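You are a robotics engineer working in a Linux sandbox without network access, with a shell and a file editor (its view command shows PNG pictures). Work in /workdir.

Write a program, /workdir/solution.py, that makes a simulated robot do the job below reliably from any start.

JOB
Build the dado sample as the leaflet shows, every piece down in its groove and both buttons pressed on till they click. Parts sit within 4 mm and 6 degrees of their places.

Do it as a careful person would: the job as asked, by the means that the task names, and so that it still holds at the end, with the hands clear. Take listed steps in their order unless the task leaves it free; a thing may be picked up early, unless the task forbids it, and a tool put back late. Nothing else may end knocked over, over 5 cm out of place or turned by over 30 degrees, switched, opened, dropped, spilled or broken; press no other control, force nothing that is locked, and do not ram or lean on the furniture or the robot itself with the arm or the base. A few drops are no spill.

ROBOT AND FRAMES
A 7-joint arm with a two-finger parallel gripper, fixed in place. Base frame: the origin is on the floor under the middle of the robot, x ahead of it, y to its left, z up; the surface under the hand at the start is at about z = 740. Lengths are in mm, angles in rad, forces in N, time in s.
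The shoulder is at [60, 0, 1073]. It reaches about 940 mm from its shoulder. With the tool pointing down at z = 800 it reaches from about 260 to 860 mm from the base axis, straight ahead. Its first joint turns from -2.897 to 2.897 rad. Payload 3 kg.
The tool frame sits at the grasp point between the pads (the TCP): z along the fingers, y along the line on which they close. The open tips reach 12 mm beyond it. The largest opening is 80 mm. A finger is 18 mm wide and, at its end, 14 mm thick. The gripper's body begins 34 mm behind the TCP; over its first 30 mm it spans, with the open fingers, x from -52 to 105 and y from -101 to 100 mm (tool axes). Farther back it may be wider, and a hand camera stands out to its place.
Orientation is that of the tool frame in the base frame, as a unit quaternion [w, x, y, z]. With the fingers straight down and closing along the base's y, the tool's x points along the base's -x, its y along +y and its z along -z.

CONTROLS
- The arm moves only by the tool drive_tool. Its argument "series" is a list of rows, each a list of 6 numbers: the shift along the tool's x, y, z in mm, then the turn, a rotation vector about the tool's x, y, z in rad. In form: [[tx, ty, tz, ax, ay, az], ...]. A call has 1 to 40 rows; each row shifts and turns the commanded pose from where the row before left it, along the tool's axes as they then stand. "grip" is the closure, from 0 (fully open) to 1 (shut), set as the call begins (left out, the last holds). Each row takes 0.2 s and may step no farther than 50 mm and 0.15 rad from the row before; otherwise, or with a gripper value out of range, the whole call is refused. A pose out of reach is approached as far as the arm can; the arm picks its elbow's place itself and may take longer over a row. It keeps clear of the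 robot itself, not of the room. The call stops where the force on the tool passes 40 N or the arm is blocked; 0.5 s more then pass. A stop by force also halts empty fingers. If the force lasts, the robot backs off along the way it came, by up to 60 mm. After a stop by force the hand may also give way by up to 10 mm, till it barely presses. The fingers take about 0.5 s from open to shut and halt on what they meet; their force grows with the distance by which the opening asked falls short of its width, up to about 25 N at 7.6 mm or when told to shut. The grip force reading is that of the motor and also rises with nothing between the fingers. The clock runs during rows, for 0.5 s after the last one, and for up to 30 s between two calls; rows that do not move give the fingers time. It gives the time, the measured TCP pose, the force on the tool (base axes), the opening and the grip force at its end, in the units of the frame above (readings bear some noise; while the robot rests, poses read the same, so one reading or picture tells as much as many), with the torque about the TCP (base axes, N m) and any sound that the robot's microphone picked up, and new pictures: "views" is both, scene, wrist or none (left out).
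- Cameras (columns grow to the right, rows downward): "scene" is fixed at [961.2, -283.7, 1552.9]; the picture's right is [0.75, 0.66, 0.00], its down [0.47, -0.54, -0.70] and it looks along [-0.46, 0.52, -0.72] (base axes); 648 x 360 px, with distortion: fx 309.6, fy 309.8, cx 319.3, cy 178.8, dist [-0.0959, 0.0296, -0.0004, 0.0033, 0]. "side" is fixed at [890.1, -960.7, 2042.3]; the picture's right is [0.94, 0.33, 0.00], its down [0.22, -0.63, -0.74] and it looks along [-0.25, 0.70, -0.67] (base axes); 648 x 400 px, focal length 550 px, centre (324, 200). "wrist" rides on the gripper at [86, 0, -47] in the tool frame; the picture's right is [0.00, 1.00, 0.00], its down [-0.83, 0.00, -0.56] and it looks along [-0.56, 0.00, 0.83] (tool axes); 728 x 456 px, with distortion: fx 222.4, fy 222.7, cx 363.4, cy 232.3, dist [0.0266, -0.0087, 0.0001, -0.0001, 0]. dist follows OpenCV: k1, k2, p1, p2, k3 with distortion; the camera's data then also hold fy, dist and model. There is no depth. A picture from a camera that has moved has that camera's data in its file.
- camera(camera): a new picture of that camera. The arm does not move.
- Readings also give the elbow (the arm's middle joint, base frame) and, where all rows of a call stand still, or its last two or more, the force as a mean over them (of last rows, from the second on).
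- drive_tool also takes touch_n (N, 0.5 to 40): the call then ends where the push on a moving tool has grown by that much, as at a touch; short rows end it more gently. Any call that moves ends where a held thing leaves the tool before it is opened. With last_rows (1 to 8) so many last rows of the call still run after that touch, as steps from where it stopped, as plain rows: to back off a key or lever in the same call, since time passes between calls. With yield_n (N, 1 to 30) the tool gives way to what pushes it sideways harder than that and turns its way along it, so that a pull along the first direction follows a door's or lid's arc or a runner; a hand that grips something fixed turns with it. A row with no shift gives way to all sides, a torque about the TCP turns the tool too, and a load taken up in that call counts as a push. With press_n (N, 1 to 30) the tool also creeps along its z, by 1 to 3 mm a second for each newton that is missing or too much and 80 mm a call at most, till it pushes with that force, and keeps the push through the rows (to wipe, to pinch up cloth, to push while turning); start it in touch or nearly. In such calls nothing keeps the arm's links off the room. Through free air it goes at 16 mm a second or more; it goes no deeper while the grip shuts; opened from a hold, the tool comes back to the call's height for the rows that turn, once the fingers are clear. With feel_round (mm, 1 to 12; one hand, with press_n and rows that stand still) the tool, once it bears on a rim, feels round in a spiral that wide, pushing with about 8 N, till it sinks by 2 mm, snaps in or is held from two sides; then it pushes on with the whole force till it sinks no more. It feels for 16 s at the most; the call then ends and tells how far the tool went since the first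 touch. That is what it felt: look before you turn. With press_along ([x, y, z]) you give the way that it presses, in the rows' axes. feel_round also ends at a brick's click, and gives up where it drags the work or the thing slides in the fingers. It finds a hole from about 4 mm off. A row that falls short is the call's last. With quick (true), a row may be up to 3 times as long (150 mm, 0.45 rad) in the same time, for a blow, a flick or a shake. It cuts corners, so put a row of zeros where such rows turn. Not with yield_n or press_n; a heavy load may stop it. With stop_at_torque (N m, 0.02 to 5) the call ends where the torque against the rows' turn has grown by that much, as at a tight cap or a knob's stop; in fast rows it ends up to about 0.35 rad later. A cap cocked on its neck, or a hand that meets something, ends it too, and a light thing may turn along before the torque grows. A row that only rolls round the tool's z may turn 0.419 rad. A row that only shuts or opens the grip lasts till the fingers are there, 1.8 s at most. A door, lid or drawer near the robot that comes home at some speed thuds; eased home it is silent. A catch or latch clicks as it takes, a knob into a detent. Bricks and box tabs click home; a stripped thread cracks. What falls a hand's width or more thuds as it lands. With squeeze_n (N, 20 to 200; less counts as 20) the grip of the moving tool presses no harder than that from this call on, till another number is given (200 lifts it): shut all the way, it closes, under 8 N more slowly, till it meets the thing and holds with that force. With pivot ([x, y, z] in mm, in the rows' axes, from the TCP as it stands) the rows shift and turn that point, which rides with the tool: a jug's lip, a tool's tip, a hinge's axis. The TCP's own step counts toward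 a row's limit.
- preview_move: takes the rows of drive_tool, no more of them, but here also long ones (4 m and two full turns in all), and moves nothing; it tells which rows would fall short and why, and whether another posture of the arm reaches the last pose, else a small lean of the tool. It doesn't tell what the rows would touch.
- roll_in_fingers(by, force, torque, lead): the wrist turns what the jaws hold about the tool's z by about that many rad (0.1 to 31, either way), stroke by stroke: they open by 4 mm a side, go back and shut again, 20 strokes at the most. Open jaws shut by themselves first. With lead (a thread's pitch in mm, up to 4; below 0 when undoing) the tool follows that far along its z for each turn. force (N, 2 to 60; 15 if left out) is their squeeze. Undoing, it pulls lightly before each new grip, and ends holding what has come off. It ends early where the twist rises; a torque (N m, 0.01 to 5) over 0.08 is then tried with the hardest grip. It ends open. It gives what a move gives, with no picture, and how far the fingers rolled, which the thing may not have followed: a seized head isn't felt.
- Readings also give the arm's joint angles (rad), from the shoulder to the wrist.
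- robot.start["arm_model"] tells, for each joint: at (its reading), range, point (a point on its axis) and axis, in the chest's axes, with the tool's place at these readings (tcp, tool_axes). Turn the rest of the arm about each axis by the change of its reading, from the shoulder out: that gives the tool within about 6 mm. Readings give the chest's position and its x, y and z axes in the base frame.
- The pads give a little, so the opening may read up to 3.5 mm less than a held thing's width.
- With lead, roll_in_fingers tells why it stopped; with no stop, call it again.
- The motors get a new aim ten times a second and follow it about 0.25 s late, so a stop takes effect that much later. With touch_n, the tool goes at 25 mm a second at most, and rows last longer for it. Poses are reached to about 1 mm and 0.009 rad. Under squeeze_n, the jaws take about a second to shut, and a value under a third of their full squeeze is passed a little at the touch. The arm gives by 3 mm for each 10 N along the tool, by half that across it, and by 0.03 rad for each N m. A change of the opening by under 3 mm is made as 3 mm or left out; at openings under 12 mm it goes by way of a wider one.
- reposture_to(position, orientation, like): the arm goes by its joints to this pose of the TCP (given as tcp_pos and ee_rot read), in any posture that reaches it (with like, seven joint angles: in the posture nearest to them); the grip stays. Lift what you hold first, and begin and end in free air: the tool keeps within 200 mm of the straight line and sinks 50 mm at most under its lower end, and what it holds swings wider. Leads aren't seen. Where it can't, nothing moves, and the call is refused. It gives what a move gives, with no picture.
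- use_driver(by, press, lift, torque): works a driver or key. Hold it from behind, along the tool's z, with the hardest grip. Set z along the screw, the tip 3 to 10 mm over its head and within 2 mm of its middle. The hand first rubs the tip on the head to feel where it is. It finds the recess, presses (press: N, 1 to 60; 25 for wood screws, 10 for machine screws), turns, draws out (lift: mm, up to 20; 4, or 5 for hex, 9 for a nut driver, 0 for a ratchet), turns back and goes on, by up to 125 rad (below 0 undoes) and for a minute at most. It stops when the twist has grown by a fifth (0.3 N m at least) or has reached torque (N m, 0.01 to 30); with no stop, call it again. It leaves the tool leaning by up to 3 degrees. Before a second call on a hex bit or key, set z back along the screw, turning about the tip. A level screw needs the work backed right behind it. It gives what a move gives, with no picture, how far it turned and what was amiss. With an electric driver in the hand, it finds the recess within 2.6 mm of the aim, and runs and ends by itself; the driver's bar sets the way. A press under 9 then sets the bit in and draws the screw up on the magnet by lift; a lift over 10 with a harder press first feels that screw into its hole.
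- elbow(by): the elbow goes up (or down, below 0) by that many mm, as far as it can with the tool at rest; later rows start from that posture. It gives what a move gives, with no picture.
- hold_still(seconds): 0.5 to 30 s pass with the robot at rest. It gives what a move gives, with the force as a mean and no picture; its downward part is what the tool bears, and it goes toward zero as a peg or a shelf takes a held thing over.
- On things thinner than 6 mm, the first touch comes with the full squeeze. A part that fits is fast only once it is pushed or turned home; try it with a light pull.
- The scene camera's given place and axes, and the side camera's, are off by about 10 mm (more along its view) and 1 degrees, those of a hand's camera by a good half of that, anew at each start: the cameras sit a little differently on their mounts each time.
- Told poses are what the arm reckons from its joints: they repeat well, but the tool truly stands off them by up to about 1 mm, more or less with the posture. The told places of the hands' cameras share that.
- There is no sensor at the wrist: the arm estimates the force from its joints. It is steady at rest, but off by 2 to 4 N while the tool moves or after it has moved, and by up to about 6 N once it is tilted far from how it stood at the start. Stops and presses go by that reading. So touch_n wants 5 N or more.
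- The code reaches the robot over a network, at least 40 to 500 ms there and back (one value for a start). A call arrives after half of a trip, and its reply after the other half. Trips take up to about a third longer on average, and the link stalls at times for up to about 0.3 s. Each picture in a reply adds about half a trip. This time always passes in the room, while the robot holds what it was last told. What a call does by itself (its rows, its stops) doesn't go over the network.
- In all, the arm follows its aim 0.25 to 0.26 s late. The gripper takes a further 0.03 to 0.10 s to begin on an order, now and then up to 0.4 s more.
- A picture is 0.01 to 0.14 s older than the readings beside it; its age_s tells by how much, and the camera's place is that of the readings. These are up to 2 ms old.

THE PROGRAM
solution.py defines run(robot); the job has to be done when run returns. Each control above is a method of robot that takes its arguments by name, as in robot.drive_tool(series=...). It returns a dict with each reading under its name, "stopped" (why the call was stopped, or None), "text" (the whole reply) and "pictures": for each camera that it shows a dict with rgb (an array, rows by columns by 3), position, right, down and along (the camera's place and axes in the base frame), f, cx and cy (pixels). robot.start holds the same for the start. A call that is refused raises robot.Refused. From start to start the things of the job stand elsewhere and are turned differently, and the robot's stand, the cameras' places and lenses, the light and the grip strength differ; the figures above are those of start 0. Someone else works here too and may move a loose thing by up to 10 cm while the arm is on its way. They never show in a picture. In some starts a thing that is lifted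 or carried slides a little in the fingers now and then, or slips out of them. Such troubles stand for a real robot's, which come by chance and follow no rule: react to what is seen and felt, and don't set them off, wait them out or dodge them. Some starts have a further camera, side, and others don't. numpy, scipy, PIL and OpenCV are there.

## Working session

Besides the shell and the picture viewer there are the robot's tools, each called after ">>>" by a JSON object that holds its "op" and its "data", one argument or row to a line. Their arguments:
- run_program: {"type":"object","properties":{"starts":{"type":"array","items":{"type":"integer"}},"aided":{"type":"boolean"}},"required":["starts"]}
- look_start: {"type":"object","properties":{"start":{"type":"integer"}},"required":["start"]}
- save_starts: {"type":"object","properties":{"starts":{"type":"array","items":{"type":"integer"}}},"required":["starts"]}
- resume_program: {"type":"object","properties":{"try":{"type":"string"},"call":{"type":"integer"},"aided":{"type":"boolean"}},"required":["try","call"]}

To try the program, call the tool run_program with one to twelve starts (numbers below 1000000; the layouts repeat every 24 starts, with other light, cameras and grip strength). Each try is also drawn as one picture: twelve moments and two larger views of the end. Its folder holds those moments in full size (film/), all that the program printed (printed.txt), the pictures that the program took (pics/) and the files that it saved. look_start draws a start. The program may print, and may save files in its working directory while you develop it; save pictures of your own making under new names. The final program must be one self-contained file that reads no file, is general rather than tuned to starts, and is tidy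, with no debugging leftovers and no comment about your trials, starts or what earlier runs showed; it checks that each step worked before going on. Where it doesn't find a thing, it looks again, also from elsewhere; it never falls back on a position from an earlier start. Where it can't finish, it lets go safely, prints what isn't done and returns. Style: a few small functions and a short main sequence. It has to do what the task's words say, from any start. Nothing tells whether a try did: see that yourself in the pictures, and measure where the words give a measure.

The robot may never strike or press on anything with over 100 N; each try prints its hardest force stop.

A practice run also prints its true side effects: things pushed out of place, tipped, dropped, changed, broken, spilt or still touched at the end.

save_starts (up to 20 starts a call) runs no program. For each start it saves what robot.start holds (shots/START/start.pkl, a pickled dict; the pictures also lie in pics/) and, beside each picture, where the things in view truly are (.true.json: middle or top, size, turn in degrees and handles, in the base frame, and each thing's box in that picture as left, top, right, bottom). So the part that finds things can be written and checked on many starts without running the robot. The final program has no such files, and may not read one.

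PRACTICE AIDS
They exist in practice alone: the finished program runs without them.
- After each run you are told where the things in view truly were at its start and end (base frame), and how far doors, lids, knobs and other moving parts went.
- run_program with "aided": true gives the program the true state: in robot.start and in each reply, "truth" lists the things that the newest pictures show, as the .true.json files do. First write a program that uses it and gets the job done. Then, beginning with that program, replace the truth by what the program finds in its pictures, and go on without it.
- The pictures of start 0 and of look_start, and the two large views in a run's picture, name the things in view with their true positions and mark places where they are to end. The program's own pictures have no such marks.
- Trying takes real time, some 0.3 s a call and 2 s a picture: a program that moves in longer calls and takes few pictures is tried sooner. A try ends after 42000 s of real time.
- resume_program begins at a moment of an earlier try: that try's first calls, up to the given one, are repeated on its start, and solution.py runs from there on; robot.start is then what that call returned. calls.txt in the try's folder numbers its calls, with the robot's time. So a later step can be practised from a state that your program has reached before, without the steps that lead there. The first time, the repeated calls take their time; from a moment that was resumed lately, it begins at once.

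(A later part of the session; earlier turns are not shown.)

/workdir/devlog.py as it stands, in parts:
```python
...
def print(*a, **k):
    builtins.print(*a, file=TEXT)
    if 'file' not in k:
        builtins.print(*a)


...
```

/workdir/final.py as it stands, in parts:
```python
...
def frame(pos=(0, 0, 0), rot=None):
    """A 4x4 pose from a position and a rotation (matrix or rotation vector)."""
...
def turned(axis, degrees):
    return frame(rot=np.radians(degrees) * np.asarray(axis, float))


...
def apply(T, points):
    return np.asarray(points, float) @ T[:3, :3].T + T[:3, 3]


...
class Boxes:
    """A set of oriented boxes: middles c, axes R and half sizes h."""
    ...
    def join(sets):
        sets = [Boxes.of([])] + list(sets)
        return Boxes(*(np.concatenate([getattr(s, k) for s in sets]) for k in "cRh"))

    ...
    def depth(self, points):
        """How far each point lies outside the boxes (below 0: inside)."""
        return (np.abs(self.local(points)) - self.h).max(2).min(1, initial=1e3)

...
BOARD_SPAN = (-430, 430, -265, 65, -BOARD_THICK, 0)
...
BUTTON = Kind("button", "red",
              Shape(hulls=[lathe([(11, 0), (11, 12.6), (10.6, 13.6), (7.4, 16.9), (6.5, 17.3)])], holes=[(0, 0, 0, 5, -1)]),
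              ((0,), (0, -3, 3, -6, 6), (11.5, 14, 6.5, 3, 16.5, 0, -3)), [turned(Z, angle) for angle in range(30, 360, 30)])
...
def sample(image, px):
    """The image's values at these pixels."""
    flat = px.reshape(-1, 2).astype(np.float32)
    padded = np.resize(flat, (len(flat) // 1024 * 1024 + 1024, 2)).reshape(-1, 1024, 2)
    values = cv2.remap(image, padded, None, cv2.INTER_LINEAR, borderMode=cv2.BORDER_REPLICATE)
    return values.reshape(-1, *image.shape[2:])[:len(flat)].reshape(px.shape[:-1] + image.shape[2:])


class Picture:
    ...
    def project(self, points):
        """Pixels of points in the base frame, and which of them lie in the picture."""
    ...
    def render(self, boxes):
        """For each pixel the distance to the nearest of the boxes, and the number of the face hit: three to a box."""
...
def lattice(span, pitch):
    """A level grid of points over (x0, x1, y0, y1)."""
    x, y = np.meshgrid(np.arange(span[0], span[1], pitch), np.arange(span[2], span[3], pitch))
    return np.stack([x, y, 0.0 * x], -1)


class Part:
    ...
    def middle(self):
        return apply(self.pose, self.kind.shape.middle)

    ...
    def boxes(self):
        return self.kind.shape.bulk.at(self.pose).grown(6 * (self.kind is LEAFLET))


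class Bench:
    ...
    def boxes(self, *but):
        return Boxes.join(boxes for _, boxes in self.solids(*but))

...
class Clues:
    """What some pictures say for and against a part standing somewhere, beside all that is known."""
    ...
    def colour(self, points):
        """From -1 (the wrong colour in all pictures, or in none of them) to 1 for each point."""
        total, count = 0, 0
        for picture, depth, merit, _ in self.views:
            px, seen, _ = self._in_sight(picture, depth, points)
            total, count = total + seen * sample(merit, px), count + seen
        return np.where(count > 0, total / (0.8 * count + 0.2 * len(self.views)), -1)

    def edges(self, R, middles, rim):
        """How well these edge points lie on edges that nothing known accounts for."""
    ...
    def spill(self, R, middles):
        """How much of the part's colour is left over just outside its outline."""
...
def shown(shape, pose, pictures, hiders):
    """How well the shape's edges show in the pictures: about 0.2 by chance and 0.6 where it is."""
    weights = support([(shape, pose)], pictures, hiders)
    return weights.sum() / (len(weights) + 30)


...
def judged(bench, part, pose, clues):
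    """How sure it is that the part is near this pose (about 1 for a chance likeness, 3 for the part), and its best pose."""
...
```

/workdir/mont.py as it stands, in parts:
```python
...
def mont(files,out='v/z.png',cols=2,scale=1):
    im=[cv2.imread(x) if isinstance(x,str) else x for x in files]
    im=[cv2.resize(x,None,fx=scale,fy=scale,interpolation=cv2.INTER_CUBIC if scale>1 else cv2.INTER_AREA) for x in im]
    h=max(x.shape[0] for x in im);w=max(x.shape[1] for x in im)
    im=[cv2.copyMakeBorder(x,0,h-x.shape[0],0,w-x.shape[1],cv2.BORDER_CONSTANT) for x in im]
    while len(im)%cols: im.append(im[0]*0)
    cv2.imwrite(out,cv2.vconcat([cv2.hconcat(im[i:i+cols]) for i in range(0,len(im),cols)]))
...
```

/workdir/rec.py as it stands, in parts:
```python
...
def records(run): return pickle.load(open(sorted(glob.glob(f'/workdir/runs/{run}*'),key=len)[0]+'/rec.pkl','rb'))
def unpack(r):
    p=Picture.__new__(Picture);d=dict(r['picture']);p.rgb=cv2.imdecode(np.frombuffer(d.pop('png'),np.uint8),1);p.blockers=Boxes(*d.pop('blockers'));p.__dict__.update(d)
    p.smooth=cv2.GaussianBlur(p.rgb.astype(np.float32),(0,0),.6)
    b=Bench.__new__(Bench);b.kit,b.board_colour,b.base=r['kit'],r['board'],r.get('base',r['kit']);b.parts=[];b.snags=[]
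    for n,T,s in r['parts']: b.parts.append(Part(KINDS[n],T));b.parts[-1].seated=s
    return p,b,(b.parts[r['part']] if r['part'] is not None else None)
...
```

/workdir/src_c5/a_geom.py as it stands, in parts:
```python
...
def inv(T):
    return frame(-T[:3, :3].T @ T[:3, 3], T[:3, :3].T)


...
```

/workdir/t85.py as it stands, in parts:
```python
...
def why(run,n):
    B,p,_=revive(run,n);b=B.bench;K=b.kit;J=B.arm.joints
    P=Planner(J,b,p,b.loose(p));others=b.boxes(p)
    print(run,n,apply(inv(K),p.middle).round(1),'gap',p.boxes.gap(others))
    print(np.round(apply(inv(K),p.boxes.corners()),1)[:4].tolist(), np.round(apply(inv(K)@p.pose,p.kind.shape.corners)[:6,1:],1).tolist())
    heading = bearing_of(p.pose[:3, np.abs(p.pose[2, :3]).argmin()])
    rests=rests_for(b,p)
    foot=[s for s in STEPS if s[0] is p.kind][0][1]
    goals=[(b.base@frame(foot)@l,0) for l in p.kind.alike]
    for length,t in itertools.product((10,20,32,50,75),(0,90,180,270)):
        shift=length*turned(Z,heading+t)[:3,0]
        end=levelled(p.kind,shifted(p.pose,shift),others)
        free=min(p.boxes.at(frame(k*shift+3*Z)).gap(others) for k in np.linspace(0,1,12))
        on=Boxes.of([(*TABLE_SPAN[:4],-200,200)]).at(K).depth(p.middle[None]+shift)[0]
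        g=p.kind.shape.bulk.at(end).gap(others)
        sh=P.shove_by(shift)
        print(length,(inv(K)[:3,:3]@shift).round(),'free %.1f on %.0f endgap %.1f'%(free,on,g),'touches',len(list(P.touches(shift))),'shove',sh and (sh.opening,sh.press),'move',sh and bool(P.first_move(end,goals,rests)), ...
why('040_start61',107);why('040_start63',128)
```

View /workdir/v/z.png

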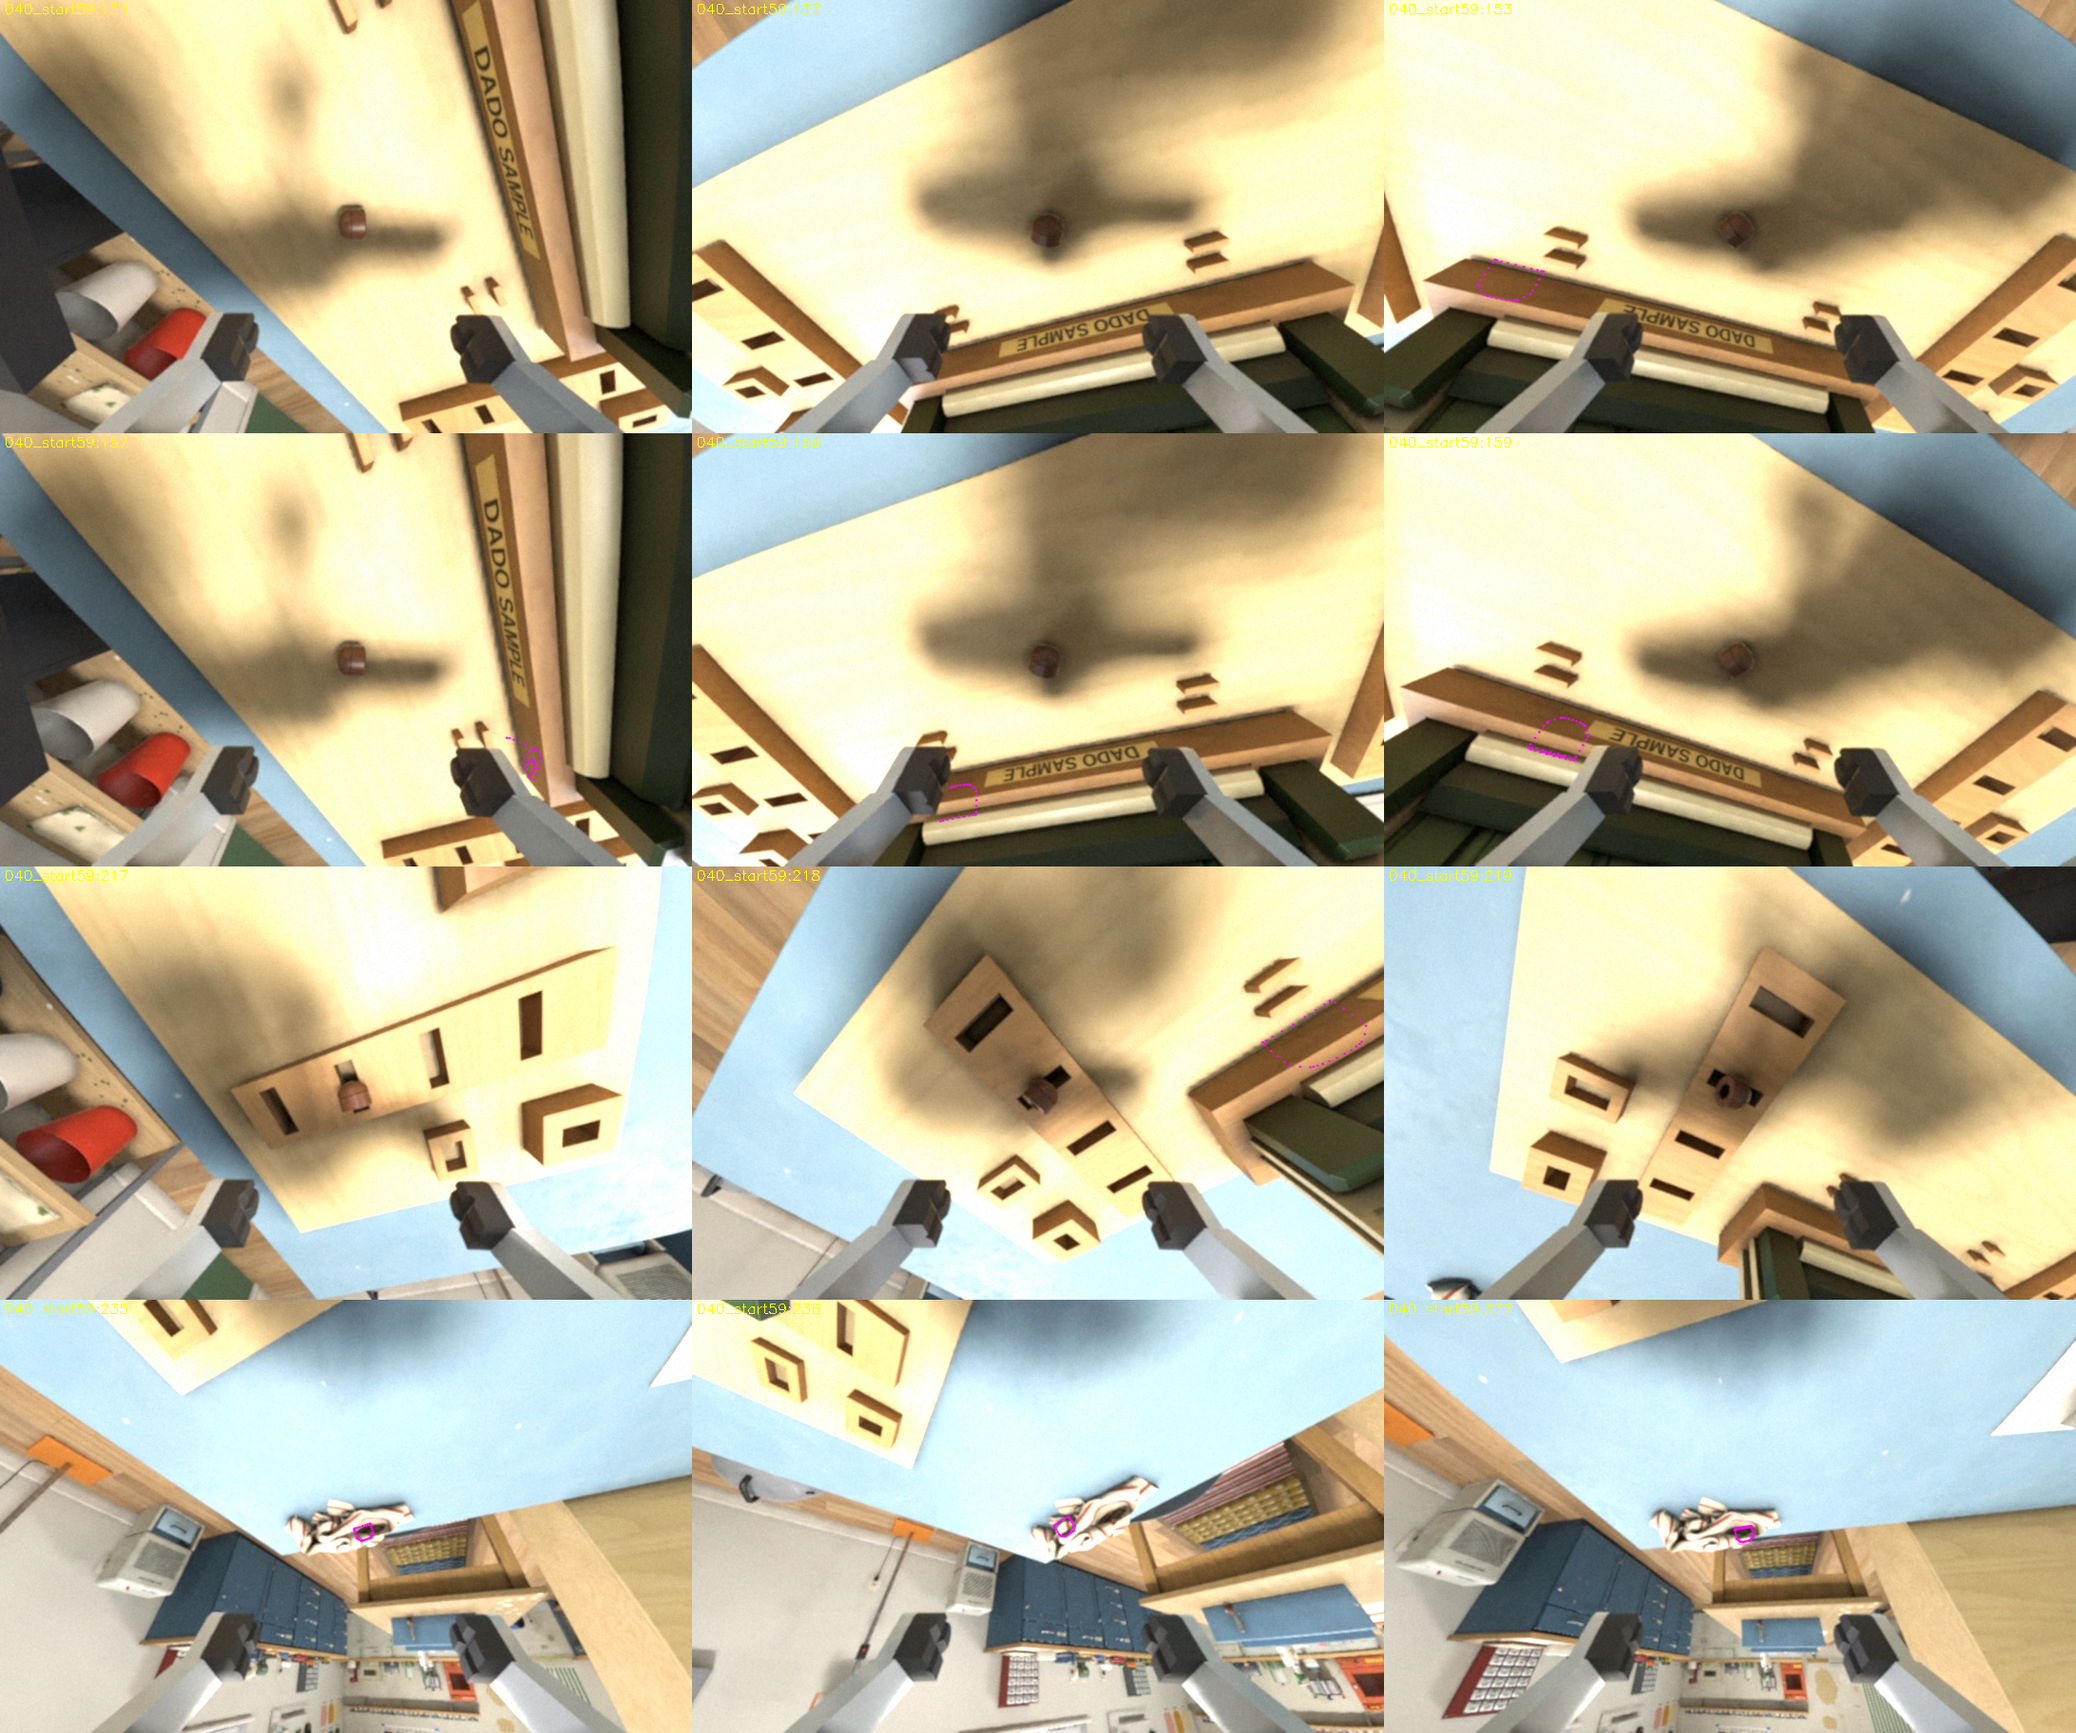

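```bash
cd /workdir; export OMP_NUM_THREADS=1; cat > t87.py <<'E'
from rec import *
R=records('040_start59');ims=[]
for n,true in ((153,156),(159,156),(171,156),(219,None)):
    ps=[unpack(R[k])[0] for k in (n-2,n-1,n)];_,b,part=unpack(R[n]);K=b.kit
    print('board',b.board_colour)
    T=unpack(R[true])[2].pose if true else K@frame((265,-140,27))@turned(Z,90)@turned(X,117)@frame(-BUTTON.shape.middle)
    c=Clues(b,part,ps)
    for name,P in (('false',part.pose),('true',T)):
        s,P2=judged(b,part,P,c);Rm,m=P2[None,:3,:3],apply(P2,BUTTON.shape.middle[None])
        ins=(c.inside-c.shape.middle)@Rm.transpose(0,2,1)+m[:,None]
        print(n,name,'%.2f'%s,'colour %.2f edges %.2f spill %.2f shown %.2f'%(c.colour(ins.astype(np.float32)).mean(),c.edges(Rm,m,c.rim)[0],c.spill(Rm,m)[0],shown(c.shape,P2,ps,b.boxes(part))),apply(inv(K),m[0]).round(),'gap %.1f'%b.boxes(part).depth(apply(P2,c.shape.corners)).min())
    for p,d,merit,_ in c.views:
        ims.append(cv2.cvtColor(((merit+1)*127).astype(np.uint8),cv2.COLOR_GRAY2BGR))
mont(ims,cols=3)
E
python t87.py; cat t64.py; cat t81.py
```

```text
board [254.21 250.82 188.31]
153 false 2.46 colour 0.17 edges 0.63 spill 0.00 shown 0.22 [ 104. -100.   50.] gap 23.4
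153 true 1.69 colour 0.97 edges 0.23 spill 0.20 shown 0.28 [  -6. -153.   10.] gap -1.5
board [254.21 250.82 188.31]
159 false 0.15 colour 0.01 edges -0.01 spill 0.00 shown 0.12 [ 74. -85.  53.] gap 20.8
159 true 1.86 colour 0.97 edges 0.26 spill 0.19 shown 0.24 [  -7. -154.   11.] gap -0.0
board [254.21 250.82 188.31]
171 false 2.04 colour 0.17 edges 0.56 spill 0.00 shown 0.12 [153. -65.  19.] gap -0.8
171 true 1.89 colour 0.99 edges 0.24 spill 0.13 shown 0.22 [  -6. -154.   11.] gap -0.0
board [254.21 250.82 188.31]
219 false 0.37 colour 0.03 edges 0.08 spill 0.09 shown 0.18 [ 153. -110.   75.] gap 41.9
219 true 1.00 colour 0.41 edges 0.12 spill 0.08 shown 0.22 [ 266. -140.   29.] gap 0.5
# stock regression on recorded surveys
from rec import *
RUNS=['030_start%d'%s for s in (0,1,7,9,11,12,13,15,16,17,19,20)]+['029_start6','029_start21']
for run in RUNS[int(sys.argv[1])::2]:
    R=records(run);S=[r for r in R if r['tag']=='survey'];S=[r for r in S if r['t']==S[0]['t']]
    P=[unpack(r)[0] for r in S];_,old,_=unpack(S[0]);_,b,_=unpack(S[0])
    b.parts=b.parts[:8];t0=time.time();out=[]
    for kind in (LEAFLET, SKIRTING, CHAIR_RAIL, TOP_RAIL, SHOE, POST, POST, PLINTH, PLINTH, BUTTON, BUTTON):
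        part = Part(kind, b.kit @ frame(STORE[kind] * Y) if kind in STORE else None)
        sure, part.pose = search(b, part, P, b.spots(kind), 4);b.parts.append(part)
        o=[q for q in old.parts if q.kind is kind and q.pose is not None]
        d=min([np.linalg.norm(q.middle-part.middle) for q in o] or [-1])
        same=any(kind.same(q.pose,part.pose,6,12) for q in o)
        out.append('%s %.1f'%(kind.name[:4],sure)+('' if same else '(d%.0f %s)'%(d,where(type('B',(),dict(bench=b)),kind,part.pose))))
    print(run,'%.0fs'%(time.time()-t0),' '.join(out),flush=True)
    print('    old',' '.join('%s %s'%(l.split()[3][:4],l.split('@')[0].split()[-1]) for l in open(glob.glob(f'runs/{run}/log.txt')[0]) if ' stock ' in l),flush=True)
# stock with the new order, and the self-healing seek, on recorded surveys
from rec import *
for run in sys.argv[1:]:
    R=records(run);S=[r for r in R if r['tag']=='survey'];S=[r for r in S if r['t']==S[0]['t']]
    P=[unpack(r)[0] for r in S];_,old,_=unpack(S[0]);_,b,_=unpack(S[0]);B=type('B',(),dict(bench=b))
    if run.endswith('59'):
        ch=[p for p in old.parts if p.kind is CHAIR_RAIL][0];ch.pose=None;t0=time.time();seek(old,ch,P)
        print('seek %.0fs'%(time.time()-t0),[(p.kind.name[:5],where(B,p.kind,p.pose)) for p in old.parts if p.kind in (CHAIR_RAIL,SKIRTING)])
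    b.parts=b.parts[:8];t0=time.time();out=[]
    for kind in (LEAFLET, CHAIR_RAIL, SKIRTING, TOP_RAIL, SHOE):
        part = Part(kind, b.kit @ frame(STORE[kind] * Y) if kind in STORE else None)
        sure, part.pose = search(b, part, P, b.spots(kind), 4);b.parts.append(part)
        same=any(kind.same(q.pose,part.pose,6,12) for q in old.parts if q.kind is kind and q.pose is not None)
        out.append('%s %.1f'%(kind.name[:4],sure)+('' if same else where(B,kind,part.pose)))
    t1=time.time();sc=['%.1f'%judged(old,q,q.pose,Clues(old,q,P))[0] for q in old.parts[:8]]
    print(run,'%.0fs'%(t1-t0),' '.join(out),'| rack',*sc,'%.0fs'%(time.time()-t1),flush=True)
```

View /workdir/v/z.png

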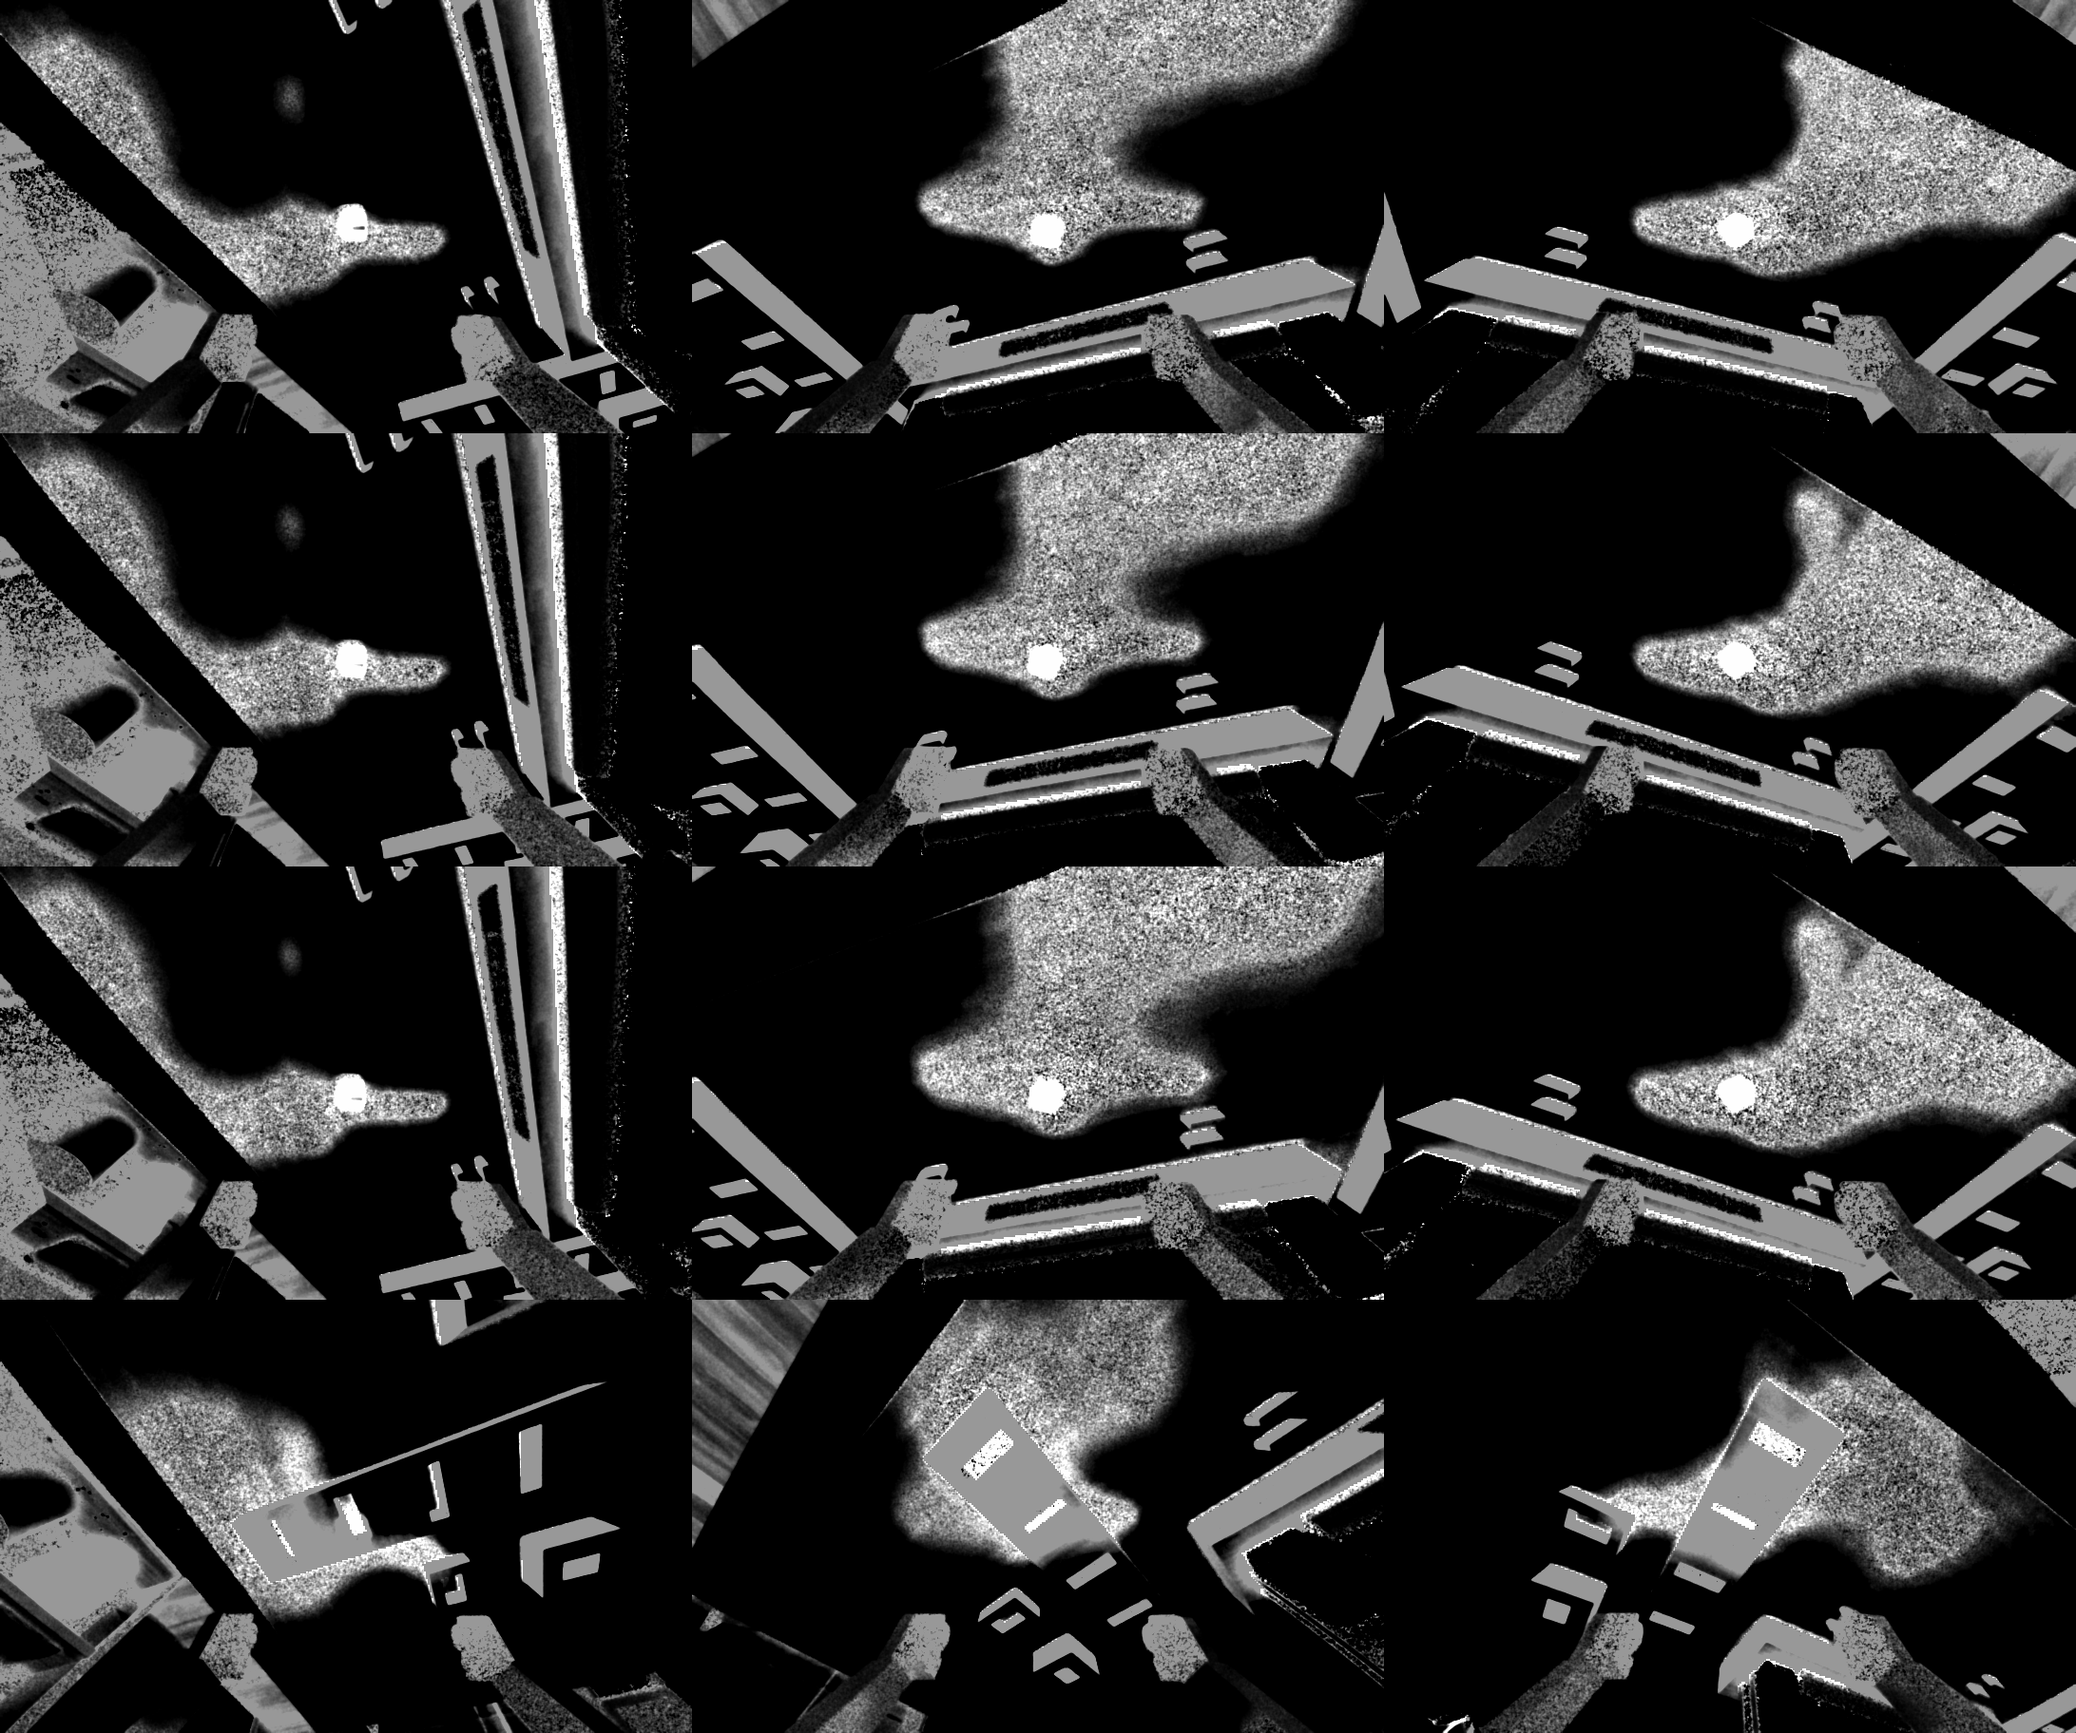

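```bash
cd /workdir; export OMP_NUM_THREADS=1; cat > t88.py <<'E'
from rec import *
for d in sorted(glob.glob('runs/03[0289]_start*')+glob.glob('runs/040_start*')):
    run=d[5:]
    if not os.path.exists(d+'/rec.pkl'): continue
    R=records(run);S=[r for r in R if r['tag']=='survey'];S=[r for r in S if r['t']==S[0]['t']]
    P=[unpack(r)[0] for r in S];_,b,_=unpack(S[0])
    board=apply(b.kit,lattice(BOARD_SPAN,20).reshape(-1,3))
    C=np.concatenate([sample(p.smooth,px[seen]) for p in P for px,seen in [p.project(board)]])
    br=C[C.sum(1)>np.median(C.sum(1))];m=np.median(br,0)
    U=C[C.max(1)<245];ub=U[U.sum(1)>np.median(U.sum(1))]
    def ch(c): l=np.log(c+8);return np.median(l[...,1]-l[...,0]-(l[...,2]-l[...,0])/3),np.median(l[...,2]-l[...,0])
    # shadowed board: true board pixels by render
    sh=[]
    for p in P[::2]:
        solids=b.solids();names=np.array([n for n,bx in solids for _ in bx.c]+['?']*(len(p.blockers.c)+1))
        dd,num=p.render(Boxes.join([bx for _,bx in solids]+[p.blockers]))
        sh.append(p.smooth[ndimage.minimum_filter((names=='board')[num//3],9)])
    sh=np.concatenate(sh);li=np.log((sh+8)/(m+8)).mean(1)
    print(run,m.round(),'clip %.2f'%(br.max(1)>=250).mean(),'bright g %.3f c %.3f'%ch(m),'| unclipped g %.3f c %.3f'%ch(ub),'|',*['%.3f'%ch(sh[(li<a)&(li>a-.2)])[0] if ((li<a)&(li>a-.2)).sum()>50 else '  -  ' for a in (.1,-.1,-.3,-.5,-.7)],flush=True)
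E
python t88.py
```

```text
030_start0 [207. 186. 146.] clip 0.01 bright g 0.008 c -0.334 | unclipped g 0.023 c -0.329 | 0.022 0.022 0.025 0.022 0.024
030_start1 [250. 215. 154.] clip 0.51 bright g 0.008 c -0.469 | unclipped g 0.001 c -0.522 | 0.029 0.003 0.007 -0.001 -0.002
030_start11 [227. 194. 142.] clip 0.16 bright g -0.002 c -0.448 | unclipped g 0.004 c -0.461 | 0.010 0.005 0.009 0.003 0.002
030_start12 [217. 180. 133.] clip 0.14 bright g -0.024 c -0.470 | unclipped g -0.012 c -0.488 | -0.009 -0.007 -0.013 -0.008 -0.009
030_start13 [222. 193. 140.] clip 0.05 bright g 0.012 c -0.437 | unclipped g 0.020 c -0.444 | 0.029 0.017 0.023 0.019 0.018
030_start15 [230. 194. 142.] clip 0.24 bright g -0.013 c -0.463 | unclipped g -0.004 c -0.494 | 0.004 -0.000 -0.000 -0.007 -0.003
030_start16 [183. 160. 127.] clip 0.00 bright g -0.013 c -0.350 | unclipped g 0.010 c -0.364 | 0.008 0.012 0.011 0.009 0.009
030_start17 [221. 190. 138.] clip 0.18 bright g 0.004 c -0.453 | unclipped g 0.015 c -0.468 | 0.019 0.019 0.016 0.010 0.013
030_start19 [219. 182. 128.] clip 0.09 bright g -0.009 c -0.515 | unclipped g -0.001 c -0.535 | 0.002 0.001 -0.003 -0.007 -0.003
030_start20 [225. 183. 125.] clip 0.22 bright g -0.014 c -0.559 | unclipped g -0.003 c -0.562 | -0.001 0.001 -0.005 -0.006 -0.004
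030_start7 [219. 184. 146.] clip 0.06 bright g -0.038 c -0.387 | unclipped g -0.019 c -0.387 | -0.008 -0.024 -0.019 -0.025 -0.020
030_start9 [213. 184. 135.] clip 0.14 bright g 0.004 c -0.431 | unclipped g 0.010 c -0.442 | 0.012 0.015 0.006 0.007 0.008
032_start12 [217. 179. 133.] clip 0.14 bright g -0.028 c -0.469 | unclipped g -0.012 c -0.488 | -0.010 -0.008 -0.013 -0.010 -0.011
032_start15 [231. 194. 142.] clip 0.25 bright g -0.012 c -0.464 | unclipped g -0.004 c -0.494 | 0.004 -0.000 -0.000 -0.007 -0.003
032_start17 [221. 190. 138.] clip 0.18 bright g 0.003 c -0.454 | unclipped g 0.014 c -0.469 | 0.018 0.019 0.017 0.011 0.014
032_start26 [202. 167. 127.] clip 0.02 bright g -0.031 c -0.444 | unclipped g -0.014 c -0.431 | -0.013 -0.009 -0.014 -0.015 -0.015
032_start27 [193. 165. 128.] clip 0.00 bright g -0.020 c -0.393 | unclipped g 0.005 c -0.388 | 0.004 0.008 0.007 0.008 0.011
032_start29 [225. 185. 136.] clip 0.19 bright g -0.029 c -0.478 | unclipped g -0.020 c -0.494 | -0.015 -0.016 -0.016 -0.020 -0.018
032_start32 [236. 199. 148.] clip 0.31 bright g -0.016 c -0.447 | unclipped g -0.011 c -0.468 | 0.002 -0.006 -0.004 -0.012 -0.011
032_start34 [248. 221. 164.] clip 0.43 bright g 0.022 c -0.396 | unclipped g -0.003 c -0.487 | 0.032 -0.002 0.004 0.000 -0.009
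032_start35 [217. 186. 128.] clip 0.09 bright g 0.020 c -0.503 | unclipped g 0.028 c -0.528 | 0.029 0.033 0.028 0.027 0.031
032_start40 [215. 187. 141.] clip 0.00 bright g 0.002 c -0.404 | unclipped g 0.015 c -0.400 | 0.020 0.009 0.014 0.004 0.006
032_start46 [221. 188. 142.] clip 0.17 bright g -0.014 c -0.427 | unclipped g -0.000 c -0.446 | 0.004 0.004 0.004 -0.004 -0.001
032_start47 [193. 166. 121.] clip 0.01 bright g 0.002 c -0.446 | unclipped g 0.023 c -0.439 | 0.025 0.028 0.018 0.019 0.021
038_start24 [233. 195. 146.] clip 0.29 bright g -0.023 c -0.447 | unclipped g -0.008 c -0.479 | -0.000 -0.002 -0.003 -0.007 -0.005
038_start25 [228. 192. 153.] clip 0.21 bright g -0.037 c -0.387 | unclipped g -0.024 c -0.428 | -0.014 -0.024 -0.021 -0.029 -0.028
038_start28 [187. 162. 126.] clip 0.00 bright g -0.011 c -0.373 | unclipped g 0.016 c -0.406 | 0.014 0.021 0.017 0.018 0.019
038_start30 [242. 211. 154.] clip 0.35 bright g 0.013 c -0.435 | unclipped g 0.007 c -0.480 | 0.026 0.009 0.014 0.005 0.006
038_start31 [253. 229. 181.] clip 0.57 bright g 0.012 c -0.325 | unclipped g 0.006 c -0.383 | 0.058 0.009 0.013 0.009 0.009
038_start33 [225. 199. 154.] clip 0.17 bright g -0.001 c -0.362 | unclipped g 0.007 c -0.384 | 0.014 0.007 0.011 0.005 0.004
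038_start36 [209. 178. 132.] clip 0.08 bright g -0.011 c -0.437 | unclipped g 0.017 c -0.436 | 0.019 0.021 0.018 0.014 0.018
038_start37 [249. 216. 157.] clip 0.48 bright g 0.009 c -0.444 | unclipped g 0.013 c -0.471 | 0.025 0.019 0.017 0.012 0.014
038_start38 [228. 194. 144.] clip 0.26 bright g -0.008 c -0.445 | unclipped g 0.001 c -0.459 | 0.003 0.008 0.003 0.002 0.003
038_start42 [206. 176. 132.] clip 0.00 bright g -0.009 c -0.428 | unclipped g 0.010 c -0.422 | 0.011 0.009 0.007 0.002 0.008
038_start43 [189. 159. 116.] clip 0.00 bright g -0.005 c -0.464 | unclipped g 0.005 c -0.469 | 0.006 0.007 0.003 0.001 0.002
038_start45 [203. 181. 139.] clip 0.03 bright g 0.010 c -0.362 | unclipped g 0.023 c -0.370 | 0.025 0.027 0.025 0.021 0.025
039_start39 [231. 190. 143.] clip 0.26 bright g -0.034 c -0.461 | unclipped g -0.026 c -0.500 | -0.011 -0.024 -0.022 -0.032 -0.033
039_start41 [208. 173. 122.] clip 0.00 bright g -0.006 c -0.511 | unclipped g 0.011 c -0.506 | 0.010 0.009 0.009 0.002 0.005
039_start44 [235. 197. 136.] clip 0.23 bright g 0.004 c -0.522 | unclipped g 0.009 c -0.540 | 0.016 0.010 0.012 0.005 0.009
039_start50 [217. 184. 135.] clip 0.16 bright g -0.007 c -0.454 | unclipped g 0.009 c -0.458 | 0.012 0.014 0.015 0.012 0.016
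039_start51 [239. 196. 145.] clip 0.37 bright g -0.029 c -0.481 | unclipped g -0.009 c -0.511 | -0.001 -0.005 -0.007 -0.008 -0.008
039_start53 [219. 195. 153.] clip 0.15 bright g 0.001 c -0.341 | unclipped g 0.016 c -0.349 | 0.018 0.022 0.023 0.024 0.025
039_start56 [230. 189. 136.] clip 0.22 bright g -0.021 c -0.504 | unclipped g -0.010 c -0.515 | -0.002 -0.008 -0.010 -0.020 -0.016
039_start58 [219. 181. 127.] clip 0.06 bright g -0.009 c -0.521 | unclipped g -0.001 c -0.529 | 0.001 0.000 -0.004 -0.009 -0.004
039_start59 [254. 245. 186.] clip 0.83 bright g 0.067 c -0.303 | unclipped g 0.005 c -0.456 | 0.060 0.007 0.006 0.006 0.233
039_start64 [234. 195. 144.] clip 0.32 bright g -0.020 c -0.467 | unclipped g -0.006 c -0.488 | -0.002 0.000 -0.005 -0.008 -0.007
039_start70 [201. 178. 130.] clip 0.02 bright g 0.022 c -0.414 | unclipped g 0.033 c -0.424 | 0.037 0.034 0.032 0.029 0.031
039_start71 [227. 202. 153.] clip 0.24 bright g 0.011 c -0.381 | unclipped g 0.024 c -0.401 | 0.026 0.028 0.027 0.024 0.023
040_start49 [216. 197. 154.] clip 0.05 bright g 0.021 c -0.324 | unclipped g 0.033 c -0.338 | 0.035 0.032 0.033 0.028 0.030
040_start52 [198. 172. 127.] clip 0.00 bright g 0.007 c -0.420 | unclipped g 0.025 c -0.425 | 0.024 0.026 0.022 0.021 0.024
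040_start54 [249. 224. 163.] clip 0.49 bright g 0.033 c -0.411 | unclipped g 0.009 c -0.523 | 0.050 0.010 0.014 0.009 0.005
040_start55 [179. 149. 108.] clip 0.00 bright g -0.017 c -0.476 | unclipped g 0.003 c -0.466 | 0.002 0.005 0.003 0.003 0.004
040_start57 [234. 202. 157.] clip 0.31 bright g -0.014 c -0.383 | unclipped g -0.001 c -0.395 | 0.008 0.004 0.004 -0.001 0.001
040_start59 [254. 250. 190.] clip 0.86 bright g 0.078 c -0.282 | unclipped g 0.006 c -0.455 | 0.058 0.008 0.006 0.004 0.005
040_start60 [218. 188. 142.] clip 0.09 bright g -0.006 c -0.408 | unclipped g 0.010 c -0.423 | 0.012 0.013 0.012 0.011 0.006
040_start61 [172. 156. 123.] clip 0.00 bright g 0.011 c -0.313 | unclipped g 0.025 c -0.314 | 0.027 0.031 0.026 0.027 0.029
040_start62 [216. 198. 152.] clip 0.03 bright g 0.028 c -0.333 | unclipped g 0.037 c -0.343 | 0.041 0.036 0.042 0.036 0.037
040_start63 [237. 202. 149.] clip 0.32 bright g -0.004 c -0.449 | unclipped g 0.002 c -0.487 | 0.015 0.005 0.007 0.000 0.003
040_start65 [208. 178. 136.] clip 0.16 bright g -0.014 c -0.404 | unclipped g -0.008 c -0.423 | -0.006 -0.003 -0.007 -0.005 -0.003
040_start66 [220. 192. 143.] clip 0.17 bright g 0.009 c -0.414 | unclipped g 0.020 c -0.408 | 0.021 0.023 0.024 0.018 0.021
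```

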